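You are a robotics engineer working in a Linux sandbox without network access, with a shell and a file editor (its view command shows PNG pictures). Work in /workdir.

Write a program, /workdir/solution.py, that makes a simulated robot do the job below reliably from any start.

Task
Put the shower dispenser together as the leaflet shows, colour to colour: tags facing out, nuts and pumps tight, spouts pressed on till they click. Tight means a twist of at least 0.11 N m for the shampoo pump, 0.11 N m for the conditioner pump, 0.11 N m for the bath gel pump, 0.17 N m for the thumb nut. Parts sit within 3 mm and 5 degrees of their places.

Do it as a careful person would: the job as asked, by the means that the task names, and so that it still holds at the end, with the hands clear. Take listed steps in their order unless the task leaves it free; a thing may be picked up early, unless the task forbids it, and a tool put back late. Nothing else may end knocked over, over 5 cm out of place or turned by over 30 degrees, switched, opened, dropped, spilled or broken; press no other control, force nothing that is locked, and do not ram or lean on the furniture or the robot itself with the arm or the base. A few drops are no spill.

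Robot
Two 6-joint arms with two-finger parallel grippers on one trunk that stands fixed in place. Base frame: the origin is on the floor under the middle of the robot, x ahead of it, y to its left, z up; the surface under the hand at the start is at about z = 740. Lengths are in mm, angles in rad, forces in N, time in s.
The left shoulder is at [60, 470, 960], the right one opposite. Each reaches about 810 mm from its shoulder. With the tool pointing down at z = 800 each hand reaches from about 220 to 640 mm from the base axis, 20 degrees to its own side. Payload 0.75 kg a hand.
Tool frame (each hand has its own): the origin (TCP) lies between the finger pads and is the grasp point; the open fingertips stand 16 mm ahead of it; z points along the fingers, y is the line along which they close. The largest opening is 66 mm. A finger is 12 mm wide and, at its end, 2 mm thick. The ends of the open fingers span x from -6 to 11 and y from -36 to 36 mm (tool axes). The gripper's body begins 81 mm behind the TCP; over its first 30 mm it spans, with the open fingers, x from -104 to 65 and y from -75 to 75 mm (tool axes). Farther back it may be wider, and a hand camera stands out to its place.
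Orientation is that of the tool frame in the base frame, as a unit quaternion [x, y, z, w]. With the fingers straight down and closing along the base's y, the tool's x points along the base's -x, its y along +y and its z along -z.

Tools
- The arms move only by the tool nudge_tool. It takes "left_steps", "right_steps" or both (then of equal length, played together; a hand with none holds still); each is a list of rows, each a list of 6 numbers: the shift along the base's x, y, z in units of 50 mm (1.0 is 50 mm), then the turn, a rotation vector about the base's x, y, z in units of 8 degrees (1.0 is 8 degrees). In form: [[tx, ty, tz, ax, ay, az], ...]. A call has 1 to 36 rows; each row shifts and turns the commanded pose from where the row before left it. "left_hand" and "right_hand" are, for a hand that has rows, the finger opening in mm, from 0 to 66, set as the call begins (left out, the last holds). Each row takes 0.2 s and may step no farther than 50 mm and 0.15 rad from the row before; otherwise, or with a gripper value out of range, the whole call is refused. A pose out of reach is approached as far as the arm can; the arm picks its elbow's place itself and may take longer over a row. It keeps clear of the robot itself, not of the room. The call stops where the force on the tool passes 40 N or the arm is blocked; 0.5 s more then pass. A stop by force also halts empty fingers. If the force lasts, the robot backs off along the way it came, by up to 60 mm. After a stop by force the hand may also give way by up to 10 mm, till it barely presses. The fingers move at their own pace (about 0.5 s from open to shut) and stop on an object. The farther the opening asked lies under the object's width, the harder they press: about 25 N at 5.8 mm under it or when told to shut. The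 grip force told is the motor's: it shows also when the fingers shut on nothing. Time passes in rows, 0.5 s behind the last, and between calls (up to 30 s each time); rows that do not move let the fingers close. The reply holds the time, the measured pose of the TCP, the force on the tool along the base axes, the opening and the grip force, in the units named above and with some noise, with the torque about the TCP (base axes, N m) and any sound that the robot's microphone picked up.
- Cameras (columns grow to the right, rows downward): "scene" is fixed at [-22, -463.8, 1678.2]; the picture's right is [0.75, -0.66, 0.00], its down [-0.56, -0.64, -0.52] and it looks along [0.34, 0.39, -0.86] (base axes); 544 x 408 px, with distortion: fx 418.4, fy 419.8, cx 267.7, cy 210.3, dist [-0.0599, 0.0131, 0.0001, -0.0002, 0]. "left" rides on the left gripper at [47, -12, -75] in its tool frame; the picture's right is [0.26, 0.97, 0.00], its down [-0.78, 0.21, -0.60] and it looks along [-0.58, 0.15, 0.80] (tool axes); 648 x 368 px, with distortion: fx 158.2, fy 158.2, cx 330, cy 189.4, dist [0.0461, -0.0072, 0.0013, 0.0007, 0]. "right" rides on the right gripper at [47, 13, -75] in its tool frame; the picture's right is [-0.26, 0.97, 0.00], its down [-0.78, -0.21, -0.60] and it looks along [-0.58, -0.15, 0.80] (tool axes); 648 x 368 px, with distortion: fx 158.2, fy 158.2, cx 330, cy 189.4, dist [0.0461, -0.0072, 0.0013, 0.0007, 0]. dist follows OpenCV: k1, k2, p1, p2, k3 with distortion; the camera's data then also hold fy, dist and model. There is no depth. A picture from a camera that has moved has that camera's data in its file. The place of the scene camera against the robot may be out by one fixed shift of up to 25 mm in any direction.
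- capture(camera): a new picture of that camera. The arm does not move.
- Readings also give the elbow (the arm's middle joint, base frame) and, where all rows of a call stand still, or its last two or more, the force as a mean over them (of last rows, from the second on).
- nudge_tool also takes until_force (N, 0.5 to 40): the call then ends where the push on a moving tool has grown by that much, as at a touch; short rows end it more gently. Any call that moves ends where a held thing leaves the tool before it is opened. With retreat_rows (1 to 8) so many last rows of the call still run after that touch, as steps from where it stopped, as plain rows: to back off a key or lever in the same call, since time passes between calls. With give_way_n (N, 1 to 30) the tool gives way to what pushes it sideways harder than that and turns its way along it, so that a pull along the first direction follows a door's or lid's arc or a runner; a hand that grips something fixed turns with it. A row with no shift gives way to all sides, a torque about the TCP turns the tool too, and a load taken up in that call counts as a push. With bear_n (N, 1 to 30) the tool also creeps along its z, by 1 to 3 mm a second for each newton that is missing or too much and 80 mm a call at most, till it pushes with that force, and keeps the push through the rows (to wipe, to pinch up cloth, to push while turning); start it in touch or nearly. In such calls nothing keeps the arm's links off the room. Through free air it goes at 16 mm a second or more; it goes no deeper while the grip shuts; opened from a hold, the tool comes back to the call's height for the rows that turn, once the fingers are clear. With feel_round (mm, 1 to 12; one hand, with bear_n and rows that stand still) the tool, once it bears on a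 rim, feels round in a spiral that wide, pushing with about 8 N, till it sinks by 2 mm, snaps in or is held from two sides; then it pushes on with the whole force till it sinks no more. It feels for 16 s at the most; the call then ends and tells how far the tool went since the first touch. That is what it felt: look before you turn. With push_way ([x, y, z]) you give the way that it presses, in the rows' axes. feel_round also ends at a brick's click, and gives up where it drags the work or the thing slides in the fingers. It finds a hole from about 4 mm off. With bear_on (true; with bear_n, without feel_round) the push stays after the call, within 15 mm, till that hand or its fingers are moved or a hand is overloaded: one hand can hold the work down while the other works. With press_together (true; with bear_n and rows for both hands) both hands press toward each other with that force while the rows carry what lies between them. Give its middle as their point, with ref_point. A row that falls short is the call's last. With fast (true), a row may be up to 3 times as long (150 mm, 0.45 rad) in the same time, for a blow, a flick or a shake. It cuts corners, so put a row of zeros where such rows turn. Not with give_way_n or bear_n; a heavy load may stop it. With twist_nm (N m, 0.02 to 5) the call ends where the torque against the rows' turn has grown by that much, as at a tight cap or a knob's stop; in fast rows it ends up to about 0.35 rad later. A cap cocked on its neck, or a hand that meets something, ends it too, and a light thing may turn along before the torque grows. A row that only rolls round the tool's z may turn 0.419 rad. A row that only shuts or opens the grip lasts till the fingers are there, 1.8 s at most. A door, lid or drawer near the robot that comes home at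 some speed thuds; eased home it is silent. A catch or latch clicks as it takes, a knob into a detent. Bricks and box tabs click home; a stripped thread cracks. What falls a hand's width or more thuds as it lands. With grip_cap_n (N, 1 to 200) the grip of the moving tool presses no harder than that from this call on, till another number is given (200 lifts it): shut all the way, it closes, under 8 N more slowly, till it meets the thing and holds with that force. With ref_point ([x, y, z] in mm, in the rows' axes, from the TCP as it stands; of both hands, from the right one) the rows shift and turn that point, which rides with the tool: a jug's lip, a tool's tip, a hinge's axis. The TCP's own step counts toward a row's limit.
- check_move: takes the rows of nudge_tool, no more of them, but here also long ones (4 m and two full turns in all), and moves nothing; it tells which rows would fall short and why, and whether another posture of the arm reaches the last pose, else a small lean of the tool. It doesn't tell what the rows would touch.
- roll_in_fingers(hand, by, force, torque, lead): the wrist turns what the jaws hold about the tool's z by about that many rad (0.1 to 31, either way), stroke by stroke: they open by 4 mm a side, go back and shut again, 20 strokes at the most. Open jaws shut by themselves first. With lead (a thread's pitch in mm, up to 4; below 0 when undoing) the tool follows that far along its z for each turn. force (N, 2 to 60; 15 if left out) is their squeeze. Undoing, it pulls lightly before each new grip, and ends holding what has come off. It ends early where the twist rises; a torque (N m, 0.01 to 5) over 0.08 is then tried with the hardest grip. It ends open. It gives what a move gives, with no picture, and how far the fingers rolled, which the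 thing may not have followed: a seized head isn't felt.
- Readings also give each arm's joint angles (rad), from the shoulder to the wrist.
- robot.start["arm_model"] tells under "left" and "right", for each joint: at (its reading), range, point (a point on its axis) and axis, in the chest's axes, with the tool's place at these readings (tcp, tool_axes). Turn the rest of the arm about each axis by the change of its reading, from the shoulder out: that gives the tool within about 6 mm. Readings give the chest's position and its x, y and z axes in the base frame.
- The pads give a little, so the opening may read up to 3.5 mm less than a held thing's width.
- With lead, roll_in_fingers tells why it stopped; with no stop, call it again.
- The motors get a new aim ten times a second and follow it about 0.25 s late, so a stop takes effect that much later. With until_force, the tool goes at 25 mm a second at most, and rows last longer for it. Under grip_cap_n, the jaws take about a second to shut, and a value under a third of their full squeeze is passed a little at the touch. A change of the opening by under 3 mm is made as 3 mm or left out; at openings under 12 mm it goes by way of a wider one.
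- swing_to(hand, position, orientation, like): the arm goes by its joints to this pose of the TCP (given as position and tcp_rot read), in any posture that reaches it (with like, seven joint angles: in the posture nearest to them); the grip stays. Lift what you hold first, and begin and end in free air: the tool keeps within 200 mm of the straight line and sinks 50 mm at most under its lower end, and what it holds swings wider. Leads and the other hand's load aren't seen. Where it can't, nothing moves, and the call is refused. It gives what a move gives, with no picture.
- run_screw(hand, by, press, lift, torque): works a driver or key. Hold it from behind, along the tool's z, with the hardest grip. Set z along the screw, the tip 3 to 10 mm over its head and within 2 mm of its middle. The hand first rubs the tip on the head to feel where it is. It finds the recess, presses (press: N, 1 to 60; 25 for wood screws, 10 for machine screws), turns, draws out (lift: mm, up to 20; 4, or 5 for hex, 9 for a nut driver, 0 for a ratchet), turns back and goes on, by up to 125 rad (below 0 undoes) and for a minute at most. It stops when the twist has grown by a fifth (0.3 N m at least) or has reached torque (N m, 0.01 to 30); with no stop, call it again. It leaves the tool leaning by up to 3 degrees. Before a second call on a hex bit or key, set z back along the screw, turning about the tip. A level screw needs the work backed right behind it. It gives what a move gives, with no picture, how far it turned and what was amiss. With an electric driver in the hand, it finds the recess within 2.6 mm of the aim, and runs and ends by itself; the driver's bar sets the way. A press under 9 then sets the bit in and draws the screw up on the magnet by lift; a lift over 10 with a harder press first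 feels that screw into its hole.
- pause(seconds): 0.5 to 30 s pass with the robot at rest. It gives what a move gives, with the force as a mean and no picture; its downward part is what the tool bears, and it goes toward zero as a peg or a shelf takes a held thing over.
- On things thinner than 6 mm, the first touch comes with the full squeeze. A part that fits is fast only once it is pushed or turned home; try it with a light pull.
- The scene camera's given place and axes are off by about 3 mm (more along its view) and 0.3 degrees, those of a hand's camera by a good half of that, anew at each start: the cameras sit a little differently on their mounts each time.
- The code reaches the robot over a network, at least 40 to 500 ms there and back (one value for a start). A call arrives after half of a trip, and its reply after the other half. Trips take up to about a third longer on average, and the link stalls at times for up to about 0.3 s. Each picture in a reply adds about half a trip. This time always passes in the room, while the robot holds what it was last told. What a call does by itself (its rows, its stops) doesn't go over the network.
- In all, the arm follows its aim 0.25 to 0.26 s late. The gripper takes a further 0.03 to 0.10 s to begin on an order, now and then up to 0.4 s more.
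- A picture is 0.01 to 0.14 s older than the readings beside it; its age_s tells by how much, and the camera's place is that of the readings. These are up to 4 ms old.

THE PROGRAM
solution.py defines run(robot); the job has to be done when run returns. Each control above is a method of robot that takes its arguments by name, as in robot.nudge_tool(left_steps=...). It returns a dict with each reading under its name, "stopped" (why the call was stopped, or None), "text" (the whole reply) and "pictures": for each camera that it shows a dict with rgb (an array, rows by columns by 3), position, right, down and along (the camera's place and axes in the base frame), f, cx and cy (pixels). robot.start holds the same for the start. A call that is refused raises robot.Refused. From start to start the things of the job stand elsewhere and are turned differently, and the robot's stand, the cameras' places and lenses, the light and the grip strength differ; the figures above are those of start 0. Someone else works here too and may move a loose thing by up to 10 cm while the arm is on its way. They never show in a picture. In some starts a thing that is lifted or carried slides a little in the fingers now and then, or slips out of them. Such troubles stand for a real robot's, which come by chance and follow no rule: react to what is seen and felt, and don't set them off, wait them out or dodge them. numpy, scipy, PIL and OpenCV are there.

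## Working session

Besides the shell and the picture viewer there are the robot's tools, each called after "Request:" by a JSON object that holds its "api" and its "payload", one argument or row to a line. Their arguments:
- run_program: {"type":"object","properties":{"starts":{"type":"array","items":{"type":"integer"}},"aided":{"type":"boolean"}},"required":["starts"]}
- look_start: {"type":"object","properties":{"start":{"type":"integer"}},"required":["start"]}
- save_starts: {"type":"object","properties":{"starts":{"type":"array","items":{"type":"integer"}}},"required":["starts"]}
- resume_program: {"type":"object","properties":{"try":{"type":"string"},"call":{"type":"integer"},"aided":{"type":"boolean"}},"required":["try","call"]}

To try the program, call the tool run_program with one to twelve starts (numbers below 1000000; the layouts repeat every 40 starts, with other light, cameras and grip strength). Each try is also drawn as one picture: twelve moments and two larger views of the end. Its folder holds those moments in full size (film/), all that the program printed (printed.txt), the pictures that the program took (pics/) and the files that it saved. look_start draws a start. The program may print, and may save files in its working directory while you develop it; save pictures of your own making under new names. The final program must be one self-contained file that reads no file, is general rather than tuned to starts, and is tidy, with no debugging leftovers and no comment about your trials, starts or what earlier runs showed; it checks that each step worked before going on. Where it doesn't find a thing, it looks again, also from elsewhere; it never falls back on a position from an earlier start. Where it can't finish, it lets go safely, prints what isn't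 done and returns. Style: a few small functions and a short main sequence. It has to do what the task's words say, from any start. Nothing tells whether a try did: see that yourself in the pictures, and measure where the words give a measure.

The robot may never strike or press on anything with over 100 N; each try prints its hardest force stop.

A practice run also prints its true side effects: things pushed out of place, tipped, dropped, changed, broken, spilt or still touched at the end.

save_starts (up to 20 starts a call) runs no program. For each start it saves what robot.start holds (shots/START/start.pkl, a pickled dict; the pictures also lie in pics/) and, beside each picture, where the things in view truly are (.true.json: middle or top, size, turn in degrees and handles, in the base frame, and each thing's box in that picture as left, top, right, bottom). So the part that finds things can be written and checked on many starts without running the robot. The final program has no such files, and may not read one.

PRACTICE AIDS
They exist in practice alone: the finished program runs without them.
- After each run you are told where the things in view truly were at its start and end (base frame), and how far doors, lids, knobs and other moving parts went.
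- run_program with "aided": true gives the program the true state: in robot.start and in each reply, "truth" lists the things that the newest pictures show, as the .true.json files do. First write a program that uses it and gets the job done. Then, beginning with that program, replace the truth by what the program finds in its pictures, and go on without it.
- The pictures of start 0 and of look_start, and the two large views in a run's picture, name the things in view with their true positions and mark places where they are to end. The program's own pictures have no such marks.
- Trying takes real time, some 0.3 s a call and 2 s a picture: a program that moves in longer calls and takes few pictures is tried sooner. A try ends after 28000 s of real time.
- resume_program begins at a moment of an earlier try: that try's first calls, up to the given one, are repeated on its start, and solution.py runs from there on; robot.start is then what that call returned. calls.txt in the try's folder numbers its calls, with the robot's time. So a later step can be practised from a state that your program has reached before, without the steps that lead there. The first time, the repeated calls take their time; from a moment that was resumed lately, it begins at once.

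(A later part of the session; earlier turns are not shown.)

```bash
cd /workdir; grep -v "learn\|found\|settle" runs/033_start3/notes.txt | cut -c1-190
```

```text
[3 t7 p0] sight holder 0.30 131 [ 487.18 -377.39  739.82    6.85    8.84   89.5 ]
[5 t12 p1] sight holder 0.84 408 [389.68 -35.64 746.23  -1.33  -0.6  -86.72]
[7 t16 p2] sight holder 0.91 776 [388.04 -36.65 744.88  -1.82  -0.89 -86.88]
[55 t91 p25] ===== bath gel tag real 74
[55 t91 p25] chose bath gel tag left 2.36 5 [ 344.18 -106.    748.  ] 24.00
[57 t102 p26] locate bath gel tag 0.79 55 [ 2.22 -0.44 -0.   -0.43 -1.32 -0.49] TRUE [-0.7  0.7 -1.6] yaw -0 tilt 0
[64 t111 p26] grasp 5 3.50 24.40 [ 0.01  1.38 -0.13 -0.17  0.06  0.03]
[67 t114 p27] in hand bath gel tag 0.78 77 [ 0.94  0.03  0.01 -0.04 -0.01  0.09]
[69 t118 p28] in hand bath gel tag 0.86 87 [ 1.47 -0.11 -0.04  0.71  0.55 -0.4 ]
[69 t118 p28] hover TRUE [ 1.  -1.1 -0.1] yaw -0 tilt 1
[77 t129 p28] ledge 14.00 1.50 [ 1.03 -0.05 13.13 -0.09 -0.3   0.2 ]
[78 t133 p28] ledge 14.00 2.50 [ 0.31  0.61  4.86  0.53 -0.01  0.05]
[79 t134 p28] down [ 1.08 -0.85 -0.17 -0.12 -0.01  0.17]
[82 t137 p29] seat bath gel tag 0.68 75 [1.   1.81 1.88 1.84 0.15 0.53] TRUE [1.5 0.6 0. ] yaw 0 tilt 0
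[82 t137 p29] ===== conditioner tag real 107
[82 t137 p29] chose conditioner tag left 1.11 5 [341.8  -31.37 748.  ] 0.00
[84 t142 p30] locate conditioner tag 1.00 57 [ 4.53 -2.49  0.21  0.03  0.05 -0.41] TRUE [-0.5  0.9 -0.8] yaw 0 tilt 0
[89 t148 p30] grasp 5 3.50 23.80 [-0.48  0.98 -0.78 -0.44  0.35 -0.04]
[92 t151 p31] in hand conditioner tag 0.62 52 [ 0.76  0.05 -0.03  0.04 -0.25  0.05]
[94 t156 p32] in hand conditioner tag 0.89 71 [ 0.46 -0.22  0.14  0.34  0.11 -0.26]
[94 t156 p32] hover TRUE [ 0.2 -0.4 -0.7] yaw 0 tilt 0
[102 t166 p32] ledge 14.00 1.50 [-0.35  0.44  6.85  0.27  0.13 -0.05]
[103 t168 p32] down [-0.18  0.65  0.16  0.34  0.04 -0.08]
[106 t171 p33] seat conditioner tag 0.44 36 [ 0.26 -0.29  0.32  0.05  0.08  0.31] TRUE [ 0.4 -0.7  0. ] yaw 0 tilt 0
[106 t171 p33] ===== shampoo tag real 138
[106 t171 p33] chose shampoo tag left 1.44 5 [339.79  43.29 748.  ] 0.00
[108 t176 p34] locate shampoo tag 0.58 35 [ 0.83 -4.41  0.07  0.08  0.06 -1.69] TRUE [-2.6  3.9 -1.1] yaw 1 tilt 10
[112 t181 p34] grasp 5 3.50 23.60 [ 0.35  1.4   0.21 -0.23  0.19 -0.37]
[115 t184 p35] in hand shampoo tag 0.47 37 [ 0.11 -0.08  0.12 -0.05 -0.04  0.  ]
[117 t189 p36] in hand shampoo tag 0.73 63 [ 4.    0.33  3.63  0.13  0.35 -0.3 ]
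[117 t189 p36] hover TRUE [-0.7 -0.1  2.3] yaw -0 tilt 0
[125 t200 p36] ledge 14.00 1.50 [ 0.87  0.27  7.4   0.09 -0.09 -0.18]
[126 t201 p36] down [ 0.2   0.08 -1.9   0.14  0.11  0.19]
[129 t204 p37] seat shampoo tag 0.89 78 [ 0.48  1.87  0.21  2.95  0.06 -1.24] TRUE [ 0.3 -0.1  0. ] yaw 0 tilt 0
[129 t204 p37] ===== bath gel refill real 171
[129 t204 p37] chose bath gel refill left 2.68 46 [ 395.61 -105.32  748.  ] 32.00
[131 t209 p38] locate bath gel refill 0.74 138 [ 2.31 -1.8  -3.05 -0.3   0.14  0.15] TRUE [1.2 0.7 2.2] yaw -2 tilt 0
[138 t219 p38] grasp 46 45.50 23.80 [ 0.64 -1.11  1.05  0.06 -0.1   0.19]
[141 t222 p39] in hand bath gel refill 0.73 230 [-0.35 -0.22  0.04  0.31  2.15  0.19]
[143 t226 p40] in hand bath gel refill 0.81 259 [ 0.15  0.07 -0.21  0.05 -0.18  0.18]
[143 t226 p40] hover TRUE [ 0.4 -1.1 -1. ] yaw -1 tilt 1
[151 t238 p40] ledge 20.00 1.50 [ 1.81 -2.2  19.89 -1.13  0.08  0.46]
[152 t241 p40] ledge 20.00 2.50 [ 0.27 -2.76 20.41 -0.74 -0.37 -0.  ]
[153 t245 p40] ledge 20.00 3.50 [ 0.54 -2.48 20.4  -0.93 -0.44 -0.  ]
[154 t249 p40] ledge 20.00 5 [ 0.76 -2.37 20.41 -0.76 -0.39  0.05]
[155 t252 p40] ledge 20.00 6.50 [ 0.79 -1.45 20.52 -0.52 -0.34  0.1 ]
[156 t256 p40] ledge 20.00 None [-0.06 -0.52 13.64 -0.15 -0.15  0.02]
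[157 t258 p40] down [ 0.38 -0.9   1.06 -0.06 -0.05 -0.01]
[160 t261 p41] seat bath gel refill 0.92 167 [-2.54 -0.25 -1.04 -0.04  1.07  0.78] TRUE [ 1.2 -0.7  0. ] yaw 0 tilt 0
[160 t261 p41] ===== conditioner refill real 229
[160 t261 p41] chose conditioner refill right 3.46 46 [393.11 -30.21 748.  ] 32.00
[163 t272 p42] locate conditioner refill 0.95 181 [-0.58  0.16  0.94 -0.15  0.14  6.22] TRUE [ 1.7  0.3 -0.5] yaw 2 tilt 0
[170 t282 p42] grasp 46 45.80 24.40 [ 0.39 -0.36 -0.22 -0.04  0.27 -0.18]
[173 t285 p43] in hand conditioner refill 0.81 262 [-0.83 -0.12 -0.6  -0.54  0.81 -0.81]
[175 t290 p44] in hand conditioner refill 0.70 221 [ 0.45 -0.03  1.03 -0.34 -0.04 -0.57]
[175 t290 p44] hover TRUE [ 0.3 -0.4  0.3] yaw 1 tilt 0
[179 t297 p44] ledge 20.00 1.50 [-0.22  0.19 11.89 -0.05  0.17  0.37]
[180 t298 p44] down [ 0.32  0.08  0.22  0.06 -0.13  0.45]
[183 t302 p45] seat conditioner refill 0.97 195 [ 0.39  0.29 -0.8  -0.02  0.07  1.57] TRUE [ 0.1 -1.   0. ] yaw 1 tilt 0
[183 t302 p45] ===== shampoo refill real 261
[183 t302 p45] chose shampoo refill left 0.92 46 [391.13  45.1  748.  ] 0.00
[186 t311 p46] locate shampoo refill 0.98 140 [ 1.44  0.35 -0.39 -0.09 -0.14  0.43] TRUE [1.1 1.5 1.3] yaw -90 tilt 0
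[190 t317 p46] grasp 46 45.50 23.70 [ 0.45  0.57 -1.42 -0.21  0.44 -0.01]
[193 t320 p47] in hand shampoo refill 0.86 193 [-0.2  -0.1  -0.1   0.29 -0.29 -0.12]
[195 t325 p48] in hand shampoo refill 0.88 193 [-0.11 -0.07  0.2   0.11  0.18 -0.28]
[195 t325 p48] hover TRUE [-0.  -0.2 -0.4] yaw -90 tilt 0
[200 t333 p48] ledge 20.00 1.50 [ 0.99 -0.22 18.24 -0.19 -0.02  0.13]
[201 t336 p48] ledge 20.00 2.50 [ 0.18 -0.71 11.47  0.15 -0.02 -0.03]
[202 t338 p48] down [ 0.55 -0.29  0.07  0.28  0.02 -0.08]
[205 t341 p49] seat shampoo refill 0.94 105 [ 0.38  0.38 -0.53 -0.24  0.27 -0.12] TRUE [1.1 0.6 0. ] yaw -90 tilt 0
[205 t341 p49] ===== lock plate real 293
[205 t341 p49] chose lock plate left 2.34 44 [393.55 -29.95 861.5 ] 16.00
[207 t345 p50] locate lock plate 0.89 519 [ 0.09 -0.39 -1.02  0.46 -0.17  0.21] TRUE [ 0.2  1.5 -1. ] yaw 180 tilt 0
[214 t355 p50] grasp 44 43.00 23.90 [-0.11  1.48 -0.49 -0.09 -0.1  -0.62]
[217 t358 p51] in hand lock plate 0.82 442 [ 0.5  -0.27  0.35  0.28  0.25  0.34]
[218 t360 p51] STOPPED stopped in row 5 (left hand): the held thing left the tool; the commanded pose is now the measured one
[218 t360 p51] TROUBLE the left arm was stopped: stopped in row 5 (left hand): the held thing left the tool; the commanded pose is now the measured one
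[224 t369 p53] chose lock plate left 2.44 44 [393.55 -29.95 861.5 ] 16.00
[226 t374 p54] locate lock plate 0.87 488 [ 0.19 -0.4  -0.47 -0.02  0.04  0.25] TRUE [ 0.7  1.3 -0.4] yaw -180 tilt 0
[233 t383 p54] grasp 44 43.00 24.30 [-0.01  1.04 -0.51 -0.18  0.21 -0.42]
[236 t386 p55] in hand lock plate 0.86 468 [-0.1  -0.25 -0.36  0.25  0.15  0.43]
[238 t394 p56] in hand lock plate 0.79 424 [-0.04  0.07 -0.1   0.   -0.01 -0.03]
[238 t394 p56] hover TRUE [ 0.4 -0.3 -1.2] yaw 180 tilt 2
[246 t404 p56] ledge 24.00 1.50 [ 0.61  0.97 15.57 -0.06 -0.33 -0.28]
[251 t411 p56] ledge 16.50 1.50 [ 1.7   0.05 16.84 -0.42 -0.26 -0.38]
[252 t415 p56] ledge 16.50 2.50 [ 1.02  1.8   3.17  0.18  0.3  -0.45]
[253 t416 p56] down [ 0.65 -1.34  0.74 -0.39 -0.07 -0.41]
[256 t419 p57] seat lock plate 0.65 291 [ 0.53  0.05  0.59 -0.31  0.05 -0.39] TRUE [ 0.2 -0.  -0.5] yaw -180 tilt 0
[256 t419 p57] ===== thumb nut real 354
[256 t419 p57] chose thumb nut right 1.50 24 [ 397.61 -157.83  873.5 ] 0.00
[259 t432 p58] locate thumb nut 0.76 58 [ 1.13  0.81 -0.25 -0.04  0.04 -0.  ] TRUE [-0.7 -1.5 -1.2] yaw -151 tilt 0
[266 t441 p58] grasp 24 23.40 23.60 [-1.45 -0.7  -1.63  0.01 -0.26 -0.04]
[269 t444 p59] in hand thumb nut 0.59 48 [-0.39  0.04  0.3  -0.06  0.6   0.01]
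[271 t448 p60] in hand thumb nut 0.57 46 [ 0.04  0.09 -0.02  0.03 -0.09  0.  ]
[271 t448 p60] hover TRUE [-0.7 -1.1 -0.4] yaw -152 tilt 1
[275 t454 p60] ledge 5.00 1.50 [ 0.33 -0.03  0.29  0.22 -0.03  0.01]
[276 t455 p60] down [ 0.32  0.07  0.18  0.03 -0.2   0.23]
[278 t458 p60] screw right 0.00 5.50
[280 t463 p61] seat thumb nut 0.41 32 [-1.04 -0.26  1.24 -0.03 -0.04  0.  ] TRUE [-0.8 -0.4 -0.5] yaw -153 tilt 0
[287 t482 p61] stroke 5.50 False 23.80 [ 0.35  0.29 -2.33  0.22 -0.04] [-0.17, 0.25, 0.1]
[293 t501 p61] stroke 5.50 False 22.80 [ 0.55 -0.12 -0.44  0.31 -0.07] [0.1, -0.11, 0.0]
[299 t518 p61] stroke 5.50 False 23.10 [ 0.36  0.58  0.26  0.23 -0.06] [0.01, 0.18, 0.02]
[304 t534 p61] stroke 5.51 False 23.80 [0.36 0.79 0.96 0.28 0.05] [0.04, -0.02, 0.02]
[309 t550 p61] stroke 5.51 False 23.80 [0.46 0.39 0.86 0.12 0.15] [0.07, 0.11, 0.01]
[315 t568 p61] stroke 5.51 False 22.80 [-1.04 -1.2   0.45 -0.36  0.64] [0.08, 0.17, 0.02]
[319 t582 p61] STOPPED stopped in row 36 (right hand): the torque grew by the amount asked; the commanded pose is now the measured one
[319 t582 p61] stroke 4.91 True 23.10 [-1.73  1.59  2.07  0.28  0.59] [-0.09, 0.02, -0.06]
[325 t597 p61] STOPPED stopped in row 14 (right hand): the torque grew by the amount asked; the commanded pose is now the measured one
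[325 t597 p61] stroke 0.51 True 23.10 [ 0.55 -0.21 -1.24  0.25  0.04] [-0.18, 0.13, -0.08]
[329 t607 p61] STOPPED stopped in row 15 (right hand): the torque grew by the amount asked; the commanded pose is now the measured one
[329 t607 p61] stroke 0.52 True 23.10 [ 1.25 -0.31 -1.24  0.25 -0.19] [-0.02, 0.12, -0.11]
[330 t608 p61] screwed 6.20
[332 t610 p62] seat thumb nut 0.25 19 [-0.36 -0.81  0.82  0.11 -0.05 -0.  ] TRUE [ 0.1  0.8 -0.5] yaw -84 tilt 0
[332 t610 p62] ===== thumb nut real 528
[332 t610 p62] chose thumb nut right 4.17 24 [389.37  98.34 873.5 ] 24.00
[334 t616 p63] locate thumb nut 0.71 58 [ 1.38  0.39 -0.29  0.01  0.03 -0.  ] TRUE [ 0.7  1.7 -0.4] yaw -112 tilt 0
[338 t622 p63] grasp 24 24.10 24.10 [-0.66 -0.3   0.17  0.01 -0.16 -1.52]
[341 t624 p64] in hand thumb nut 0.18 15 [-0.61 -0.03 -0.21 -0.01  0.1  -0.  ]
[343 t630 p65] in hand thumb nut 0.71 61 [-0.13 -0.15 -0.15  0.03 -0.46 -0.03]
[343 t630 p65] holder unseen 0.90 43 48
[343 t630 p65] hover TRUE [-0.2 -2.1 -1.3] yaw -113 tilt 1
[351 t640 p65] ledge 5.00 1.50 [ 3.21  3.25  3.04  1.33 -0.91  0.26]
[352 t644 p65] ledge 5.00 2.50 [ 1.5   1.24 -0.07  0.9  -0.57  0.62]
[353 t646 p65] down [ 0.51  0.45 -0.17  0.59 -0.34  0.1 ]
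[355 t648 p65] screw left 0.00 5.50
[358 t658 p66] seat thumb nut 0.42 32 [-0.15 -0.12  0.79 -0.03  0.05 -0.  ] TRUE [ 0.1 -0.8 -0.5] yaw -111 tilt 0
[363 t675 p66] stroke 5.50 False 22.80 [ 0.69  0.9  -2.46 -0.3  -0.22] [-0.03, -0.08, 0.04]
[369 t695 p66] stroke 5.49 False 23.10 [ 2.09  0.09 -2.87 -0.47 -0.51] [0.35, 0.09, 0.02]
[375 t713 p66] stroke 5.49 False 23.80 [ 1.09  0.4  -2.36 -0.22 -0.22] [0.03, -0.09, 0.03]
[381 t735 p66] stroke 5.48 False 23.10 [ 2.09 -0.4  -2.96 -0.3  -0.34] [0.33, 0.1, 0.08]
[389 t758 p66] stroke 5.48 False 23.10 [ 1.62  0.4  -0.35 -0.17 -0.51] [0.11, 0.05, 0.02]
[395 t779 p66] stroke 5.49 False 23.40 [ 2.11  0.1   0.25 -0.21 -0.4 ] [0.17, 0.08, 0.04]
[401 t800 p66] stroke 5.46 False 22.80 [ 4.39 -1.12 -1.67 -0.41 -0.7 ] [0.09, 0.04, 0.3]
[407 t810 p66] STOPPED stopped in row 5 (left hand): the torque grew by the amount asked; the commanded pose is now the measured one
[407 t810 p66] stroke 0.23 True 23.10 [ 0.37 -1.59  2.48 -0.95  0.38] [0.01, 0.12, -0.14]
[414 t822 p66] STOPPED stopped in row 10 (left hand): the torque grew by the amount asked; the commanded pose is now the measured one
[414 t822 p66] stroke 0.33 True 23.10 [-0.19 -2.2   0.23 -0.44 -0.17] [0.09, 0.16, -0.09]
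[418 t830 p66] STOPPED stopped in row 10 (left hand): the torque grew by the amount asked; the commanded pose is now the measured one
[418 t830 p66] stroke 0.32 True 23.10 [-0.29 -1.29 -0.46 -0.32 -0.14] [0.08, 0.14, -0.12]
[419 t832 p66] screwed 6.25
[421 t833 p67] seat thumb nut 0.31 24 [-0.57 -0.85  0.8   0.14 -0.06 -0.  ] TRUE [ 0.1  0.5 -0.5] yaw -106 tilt 0
[421 t833 p67] ===== shampoo pump real 745
[421 t833 p67] chose shampoo pump right 8.78 33 [390.81  45.28 878.  ] 88.00
[424 t844 p68] locate shampoo pump 0.86 197 [ 1.06 -1.43  1.74  1.51  0.45  0.7 ] TRUE [ 0.   1.3 -5.9] yaw 88 tilt 83
[430 t852 p68] grasp 33 31.50 24.50 [-0.73 -0.06 -0.16  0.01 -0.36 -0.78]
[433 t855 p69] in hand shampoo pump 0.65 139 [-0.23  0.04 -0.33 -0.11 -0.89  0.67]
[435 t862 p70] in hand shampoo pump 0.44 94 [ 0.11  0.32  0.2   0.01 -0.21  0.54]
[435 t862 p70] holder unseen 0.00 0 0
[435 t862 p70] hover TRUE [ 0.1  5.  -0.1] yaw 96 tilt 2
[440 t870 p70] ledge 116.00 1.50 [ -0.09  -0.85 106.7   -0.14  -0.35  -0.05]
[445 t878 p70] ledge 7.50 1.50 [ 0.67  1.37  8.29  0.74 -1.4  -0.17]
[446 t881 p70] ledge 7.50 2.50 [ 0.65  0.46  8.28  0.87 -0.84 -0.25]
[447 t885 p70] ledge 7.50 3.50 [-0.05 -0.16  8.37  0.8  -0.9  -0.18]
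[448 t888 p70] ledge 7.50 5 [ 0.05  0.95  8.18  0.62 -0.95 -0.01]
[449 t892 p70] ledge 7.50 6.50 [-0.65  1.65  8.28  0.71 -0.92  0.13]
[450 t896 p70] ledge 7.50 None [-0.48  0.05  1.1   0.52 -0.71  0.3 ]
[451 t897 p70] down [ 0.2   0.31  1.    0.52 -0.65  0.22]
[453 t900 p70] screw left 0.00 5.50
[456 t911 p71] seat shampoo pump 0.83 115 [-1.17 -1.38  5.23  0.12  0.17  0.  ] TRUE [ 0.1 -0.4  0. ] yaw 99 tilt 0
[461 t928 p71] stroke 5.48 False 31.50 [ 0.08  0.45 -3.42 -0.46 -0.05] [-0.15, 0.08, 0.07]
[466 t947 p71] stroke 5.48 False 31.80 [ 0.07 -0.36 -1.85 -0.87 -0.1 ] [-0.05, 0.0, 0.01]
[470 t958 p71] STOPPED stopped in row 11 (left hand): the torque grew by the amount asked; the commanded pose is now the measured one
[470 t958 p71] stroke 1.37 True 31.80 [-0.38 -0.46  1.2  -0.35 -0.5 ] [-0.17, 0.01, -0.03]
[475 t968 p71] STOPPED stopped in row 8 (left hand): the torque grew by the amount asked; the commanded pose is now the measured one
[475 t968 p71] stroke 0.22 True 31.80 [ 1.17  1.26 -2.41 -0.28  0.17] [-0.1, -0.02, -0.04]
[481 t975 p71] STOPPED stopped in row 3 (left hand): the torque grew by the amount asked; the commanded pose is now the measured one
[481 t975 p71] stroke 0.03 True 31.50 [ 0.77  0.77 -2.01 -0.21  0.5 ] [-0.15, -0.06, -0.01]
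[482 t976 p71] screwed 2.01
[484 t978 p72] seat shampoo pump 0.83 113 [ 1.09 -0.32  5.26 -0.71 -0.14  0.  ] TRUE [-0.9 -0.3  0. ] yaw -158 tilt 0
[484 t978 p72] ===== conditioner pump real 872
[484 t978 p72] chose conditioner pump right 5.48 33 [393.12 -29.61 878.  ] 80.00
[487 t988 p73] locate conditioner pump 0.85 199 [ 0.21  0.17  1.55  0.18 -0.08  0.7 ] TRUE [-0.7  1.3 -1.1] yaw 90 tilt 87
[494 t997 p73] grasp 33 32.20 23.70 [-1.8   0.12  0.73 -0.15 -0.55 -1.16]
[497 t1000 p74] in hand conditioner pump 0.67 155 [-1.81  0.19 -0.94  0.13  0.33  0.44]
[499 t1008 p75] in hand conditioner pump 0.62 144 [-0.23 -0.18  0.46  0.08  1.8   0.64]
[499 t1008 p75] hover TRUE [ 0.9  1.6 -2.1] yaw 101 tilt 2
[507 t1019 p75] ledge 116.00 1.50 [ -0.1   -0.95 108.04   0.71  -0.41  -0.06]
[515 t1030 p75] ledge 7.50 1.50 [ 1.28  2.46 10.37  1.22 -0.95  0.02]
[516 t1034 p75] ledge 7.50 2.50 [-0.2   0.25  9.98  1.09 -1.15 -0.45]
[517 t1038 p75] ledge 7.50 3.50 [-0.01  0.65  9.68  1.06 -0.99 -0.36]
[518 t1041 p75] ledge 7.50 5 [ 0.49  0.55  8.88  1.   -1.07 -0.29]
[519 t1045 p75] ledge 7.50 6.50 [ 0.39  0.65  8.48  0.72 -1.13 -0.27]
[520 t1048 p75] ledge 7.50 None [-0.24 -0.64  2.42  0.68 -0.47 -0.58]
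[521 t1050 p75] down [ 0.6   1.59  2.51  0.39 -0.77  0.15]
[523 t1053 p75] screw right 0.00 5.50
[525 t1058 p76] seat conditioner pump 0.37 50 [-0.21  0.15  0.65  0.48 -0.16 -0.  ] TRUE [ 0.2 -0.   0. ] yaw 102 tilt 0
[530 t1073 p76] stroke 5.49 False 30.40 [ 0.74 -0.98 -0.12  0.3  -0.78] [0.03, -0.12, 0.05]
[535 t1090 p76] stroke 5.49 False 31.10 [ 0.44  0.32 -0.31  0.55 -0.94] [-0.07, -0.04, 0.0]
[539 t1100 p76] STOPPED stopped in row 11 (right hand): the torque grew by the amount asked; the commanded pose is now the measured one
[539 t1100 p76] stroke 1.38 True 31.80 [-1.05 -0.37 -0.11  0.11 -0.45] [0.16, -0.03, -0.05]
[544 t1108 p76] STOPPED stopped in row 4 (right hand): the torque grew by the amount asked; the commanded pose is now the measured one
[544 t1108 p76] stroke 0.06 True 31.50 [-0.34 -0.93 -2.41 -0.63 -0.04] [0.16, -0.08, -0.03]
[548 t1113 p76] STOPPED stopped in row 4 (right hand): the torque grew by the amount asked; the commanded pose is now the measured one
[548 t1113 p76] stroke 0.05 True 30.80 [-0.24  0.87 -2.79 -0.05 -0.1 ] [0.25, 0.0, -0.06]
[549 t1114 p76] screwed 2.00
[551 t1116 p77] seat conditioner pump 0.39 53 [ 0.16 -1.03 -0.14  0.71  0.56  0.  ] TRUE [ 0.2 -0.   0. ] yaw -168 tilt 0
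[551 t1116 p77] ===== bath gel pump real 1004
[551 t1116 p77] chose bath gel pump right 6.17 33 [ 395.85 -104.47  878.  ] 72.00
[554 t1131 p78] locate bath gel pump 0.85 195 [ 2.19  1.87 -0.31  1.07 -0.47  0.38] TRUE [ 2.5  0.2 -0.6] yaw 91 tilt 83
[561 t1140 p78] grasp 33 31.80 23.80 [ 0.16  4.83 -0.55 -1.15 -0.52  0.24]
[564 t1143 p79] in hand bath gel pump 0.78 173 [ 0.04 -0.33  0.24  0.66 -2.25  2.06]
[567 t1155 p80] in hand bath gel pump 0.66 149 [-0.26 -0.1   0.53  0.1   0.14  0.26]
[567 t1155 p80] hover TRUE [ 1.8  2.1 -2.4] yaw 89 tilt 1
[571 t1162 p80] ledge 116.00 1.50 [  0.04  -2.19 108.06   0.3   -0.23  -0.75]
[574 t1167 p80] ledge 7.50 1.50 [ 0.62 -0.65  9.5   0.77 -1.55 -0.45]
[575 t1170 p80] ledge 7.50 2.50 [ 1.38  0.47  8.8   0.98 -0.89 -0.55]
[576 t1174 p80] ledge 7.50 3.50 [ 1.68  0.66  8.6   0.75 -0.99 -0.21]
[577 t1178 p80] ledge 7.50 5 [ 1.29 -0.24  9.1   0.93 -1.   -0.58]
[578 t1181 p80] ledge 7.50 6.50 [ 0.98  1.17  8.51  1.05 -0.78 -0.41]
[579 t1185 p80] ledge 7.50 None [-1.35  0.05  2.25  0.54 -0.2  -0.38]
[580 t1186 p80] down [ 0.52  1.19  1.66  0.54 -0.67  0.02]
[582 t1190 p80] screw right 0.00 5.50
[584 t1195 p81] seat bath gel pump 0.67 86 [-0.92  0.64  3.61  0.47 -0.24 -0.  ] TRUE [ 1.2 -1.7  0. ] yaw 91 tilt 0
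[589 t1210 p81] stroke 5.49 False 30.40 [-0.96 -1.96 -0.47 -0.1  -0.21] [0.02, -0.15, 0.03]
[597 t1231 p81] stroke 5.49 False 31.80 [-0.57 -1.35 -2.96 -0.02 -0.38] [-0.05, 0.05, 0.08]
[602 t1243 p81] STOPPED stopped in row 14 (right hand): the torque grew by the amount asked; the commanded pose is now the measured one
[602 t1243 p81] stroke 1.60 True 31.80 [-0.16  0.65 -2.54  0.54 -0.16] [-0.05, 0.06, -0.14]
[606 t1249 p81] STOPPED stopped in row 4 (right hand): the torque grew by the amount asked; the commanded pose is now the measured one
[606 t1249 p81] stroke 0.08 True 30.40 [-1.38 -0.97 -2.36 -0.11 -0.9 ] [-0.07, 0.04, -0.05]
[611 t1256 p81] STOPPED stopped in row 4 (right hand): the torque grew by the amount asked; the commanded pose is now the measured one
[611 t1256 p81] stroke 0.07 True 30.80 [ 0.85  0.47 -1.65  0.03 -0.06] [0.04, 0.02, -0.01]
[612 t1257 p81] screwed 2.03
[614 t1259 p82] seat bath gel pump 0.56 76 [-1.   -0.25  3.84  0.82  0.51  0.  ] TRUE [0.2 0.4 0. ] yaw -176 tilt 0
[614 t1259 p82] ===== shampoo spout real 1156
[614 t1259 p82] chose shampoo spout right 3.06 24 [390.79  45.57 898.  ] 32.00
[617 t1273 p83] locate shampoo spout 0.77 80 [ 1.64  0.75 -0.37 -0.01 -0.01  0.1 ] TRUE [ 1.4  0.7 -0.9] yaw -0 tilt 0
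[624 t1282 p83] grasp 24 22.80 24.00 [ 2.55  8.18  0.54 -2.41  0.7  -1.97]
[627 t1284 p84] in hand shampoo spout 0.70 80 [ -1.09  -0.44   2.27   0.5  -11.94  -1.2 ]
[630 t1296 p85] in hand shampoo spout 0.37 42 [-0.25 -0.1  -0.24 -0.   -0.05 -0.03]
[630 t1296 p85] hover TRUE [ 0.5  2.2 -2.2] yaw -2 tilt 13
[638 t1308 p85] ledge 9.00 1.50 [ 3.55 -1.47 10.78  0.68 -1.28 -1.21]
[639 t1311 p85] ledge 9.00 2.50 [ 2.63 -1.59 10.08  0.99 -1.   -1.03]
[640 t1315 p85] ledge 9.00 3.50 [ 1.43  0.42  9.8   0.9  -1.06 -0.65]
[641 t1319 p85] ledge 9.00 5 [ 0.83  0.32  9.8   0.93 -0.96 -0.71]
[642 t1322 p85] ledge 9.00 6.50 [ 1.22 -0.9   9.79  1.11 -0.93 -0.78]
[643 t1326 p85] ledge 9.00 None [ 0.91 -1.87  1.6   0.35 -0.32 -1.05]
[644 t1327 p85] down [-0.04 -0.24  1.39  0.73 -0.35 -0.45]
[645 t1329 p85] press 9 [ 0.85 -0.03  0.08  0.67 -0.67 -0.36] [-4.2, -6.6, 8.6] 
[646 t1331 p85] press 15 [ 2.63  0.96 -0.73  1.77 -1.31 -0.93] [-1.0, -0.2, 10.3] 
[647 t1334 p85] press 22 [ 4.32  2.36 -0.84  1.59 -1.81 -0.17] [-2.4, -0.9, 14.3] 
[648 t1337 p85] press 30 [ 5.19  3.36 -4.24  2.3  -2.2  -0.4 ] [-1.0, 2.6, 17.6] snap
[651 t1340 p86] seat shampoo spout 0.61 59 [-1.04 -0.76  1.31 -0.   -0.17 -2.4 ] TRUE [-0.3  0.6  0. ] yaw -4 tilt 0
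[651 t1340 p86] ===== conditioner spout real 1233
[651 t1340 p86] chose conditioner spout right 1.28 24 [393.26 -29.36 898.  ] 0.00
[653 t1349 p87] locate conditioner spout 0.93 99 [ 1.62  0.57 -0.86 -0.03 -0.01  1.14] TRUE [2.  1.1 0.4] yaw -0 tilt 0
[660 t1358 p87] grasp 24 22.80 23.30 [-4.05  1.76  0.88 -0.46 -1.5   0.37]
[663 t1361 p88] in hand conditioner spout 0.74 82 [-1.35 -0.26  0.1  -0.12 -0.35 -0.59]
[665 t1365 p89] in hand conditioner spout 0.56 61 [-0.36  0.1   0.52  0.02  0.07  0.15]
[665 t1365 p89] hover TRUE [-0.1  1.1 -0.4] yaw -0 tilt 2
[673 t1376 p89] ledge 9.00 1.50 [ 2.06  1.63  1.27  0.54 -0.8  -0.03]
[674 t1377 p89] down [ 2.15  1.02  0.67  0.64 -0.83 -0.09]
[675 t1379 p89] press 9 [ 3.23  0.9  -2.03  0.97 -1.13 -0.12] [-2.8, -3.7, 12.5] snap
[678 t1382 p90] seat conditioner spout 0.43 48 [-0.39 -0.47  0.45  0.06 -0.08 -0.1 ] TRUE [-0.3  0.   0. ] yaw 0 tilt 0
[678 t1382 p90] ===== bath gel spout real 1272
[678 t1382 p90] chose bath gel spout right 3.52 24 [ 395.68 -104.37  898.  ] 40.00
[680 t1389 p91] locate bath gel spout 0.78 80 [ 1.67 -1.39 -0.24 -0.02  0.01  0.64] TRUE [ 1.4 -0.4 -0. ] yaw -1 tilt 0
[686 t1397 p91] grasp 24 22.80 24.10 [ 0.03 -0.76 -1.68  0.23 -0.12  0.12]
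[689 t1400 p92] in hand bath gel spout 0.68 77 [-1.78 -0.07 -1.35 -0.21 -0.56  0.18]
[692 t1409 p93] in hand bath gel spout 0.58 65 [-0.49 -0.17 -0.6   0.04  0.22 -0.01]
[692 t1409 p93] hover TRUE [ 0.4  1.  -0.8] yaw -0 tilt 1
[700 t1420 p93] ledge 9.00 1.50 [ 3.99 -0.57 10.18  0.5  -1.16 -0.64]
[701 t1424 p93] ledge 9.00 2.50 [ 3.98 -0.46  9.29  0.76 -1.   -0.65]
[702 t1428 p93] ledge 9.00 3.50 [ 3.58 -1.57  9.28  0.51 -1.14 -0.69]
[703 t1431 p93] ledge 9.00 5 [ 1.96 -1.36  2.42  0.16 -0.46 -0.74]
[704 t1433 p93] down [ 2.48  0.51  2.22  0.38 -0.78 -0.23]
[705 t1434 p93] press 9 [ 2.76  1.69  1.01  0.69 -1.23 -0.54] [-3.3, 1.1, 9.3] 
[706 t1437 p93] press 15 [ 3.03  2.48 -0.49  1.48 -1.59 -0.67] [-3.0, 1.6, 14.9] 
[707 t1439 p93] press 22 [ 3.9   2.68 -5.08  1.32 -1.63 -0.19] [-1.9, -2.2, 14.9] snap
[710 t1442 p94] seat bath gel spout 0.55 58 [-1.39 -1.3   1.81  0.1  -0.23 -2.52] TRUE [-1.3 -0.6  0. ] yaw -3 tilt 0
```

```bash
cd /workdir; ls; wc -l src/*.py; cat solution.py; cat src/exp.py; cat src/notes.py
```

```text
dev
old
pics
runs
shots
solution.py
src
start0
view
   133 src/a_kin.py
   256 src/b_models.py
   302 src/c_vision.py
   243 src/d_arm.py
    53 src/data.py
   306 src/e_plan.py
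    12 src/exp.py
   183 src/f_bench.py
   315 src/g_job.py
    59 src/notes.py
    15 src/show.py
    16 src/t_edge.py
    51 src/t_plan.py
    18 src/t_scan.py
    41 src/t_shape.py
    14 src/t_top.py
  2017 total
import sys; sys.path.insert(0,'/workdir/src')
import notes, traceback
def run(robot):
    import exp
    try: exp.run(notes.Logged(robot))
    except Exception: notes.note(traceback.format_exc())
import g_job,pickle,os,notes,json
from g_job import *
def run(robot):
    cfg=json.load(open('/workdir/src/cfg.json'))
    if robot.start['time']>1:
        bench,H=pickle.load(open(cfg['ck'],'rb'));bench.robot=robot;notes.STATE['n']=int(cfg['ck'].split('_')[-1][:-4])
        if H is not None: notes.STATE['H']=H
        for a in bench.arms: a.robot=robot
        try: assemble(bench)
        except Trouble as t: note('END',t)
        for a in bench.arms: park(bench,a)
    else: g_job.run(robot)
import numpy as np,time
np.set_printoptions(precision=2,suppress=True,linewidth=200)
STATE=dict(f=None,t=0,n=0,pic=-1)
def note(*a):
    s=' '.join(f'{x:.2f}' if isinstance(x,(float,np.floating)) else str(x) for x in a)
    if STATE['f']: print(f"[{STATE['n']} t{STATE['t']:.0f} p{STATE['pic']}]",s,file=STATE['f'],flush=True)
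    else: print(s)
import pickle
class Logged:
    """wraps the robot; every call and its reply go to log.pkl"""
    def __init__(s,robot):
        s._r=robot;s.start=robot.start;s.Refused=robot.Refused;s.f=open('log.pkl','wb');STATE['f']=open('notes.txt','w');s.truth={}
        s._keep('start',{},robot.start)
    def _keep(s,name,kw,r):
        import cv2
        STATE['t']=r.get('time',STATE['t'])
        if name=='capture': STATE['pic']+=1
        out={k:v for k,v in r.items() if k not in('pictures','arm_model')}
        if name=='capture': out['pictures']={c:{**p,'rgb':cv2.imencode('.png',p['rgb'],[cv2.IMWRITE_PNG_COMPRESSION,1])[1]} for c,p in r['pictures'].items()}
        pickle.dump(dict(name=name,kw=kw,r=out,n=STATE['n'],extra=STATE.pop('extra',None)),s.f);s.f.flush()
        s.last=r
    def __getattr__(s,name):
        def call(**kw):
            r=getattr(s._r,name)(**kw);STATE['n']+=1;s._keep(name,kw,r);return r
        return call
def load(run,start=None):
    import glob,cv2
    f=open(glob.glob(f'/workdir/runs/{int(run):03d}_start{"*" if start is None else start}/log.pkl')[0],'rb');L=[]
    try:
        while 1: L.append(pickle.load(f))
    except Exception: pass
    return L
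def pics(L):
    out=[];r=None
    for l in L:
        if 'time' in l['r'] and 'left_position' in l['r']: r=l['r']
        if l['name']=='capture': c=l['kw']['camera'];out.append(dict(cam=c,raw=l['r']['pictures'][c],r=r,truth=l['r'].get('truth'),n=l['n'],extra=l['extra']))
    return out
def pic(s):
    import cv2
    return {**s['raw'],'rgb':cv2.imdecode(s['raw']['rgb'],1)}
OFF={'holder':(0,0,69),'refill':(0,0,69),'tag':(0,0,17),'plate':(0,0,3),'nut':(0,0,6),'pump':(0,0,-37),'spout':(0,-13,10)}
def compare(bench,thing,pose):
    """truth minus estimate, in the holder's frame"""
    from a_kin import apply,on_table,inv,DEG,yaw_of
    T=bench.robot.last.get('truth');T=T['things'] if isinstance(T,dict) else (T or [])
    for t in T:
        if t['name']=='dispenser holder': STATE['H']=on_table(*t['centre'][:2],t['yaw']*DEG)
    c=[t for t in T if t['name']==thing.name]
    if not c or 'H' not in STATE: return ''
    L=inv(bench.calibration.holder())@pose;e=apply(L,OFF[thing.name.split()[-1]]);t=min(c,key=lambda t:np.linalg.norm(apply(inv(STATE['H']),t['centre'])-e))
    return f"TRUE {(apply(inv(STATE['H']),t['centre'])-e).round(1)} yaw {(t['yaw']-(yaw_of(STATE['H'])+yaw_of(L))/DEG+180)%360-180:.0f} tilt {t['tilt']}"
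def checkpoint(bench,part):
    r=bench.robot;bench.robot=None
    for a in bench.arms: a.robot=None
    pickle.dump((bench,STATE.get('H')),open(f"ck_{STATE['n']}.pkl",'wb'));bench.robot=r
    for a in bench.arms: a.robot=r
    note('=====',part.name,'real',round(time.time()-T0))
T0=time.time()
```

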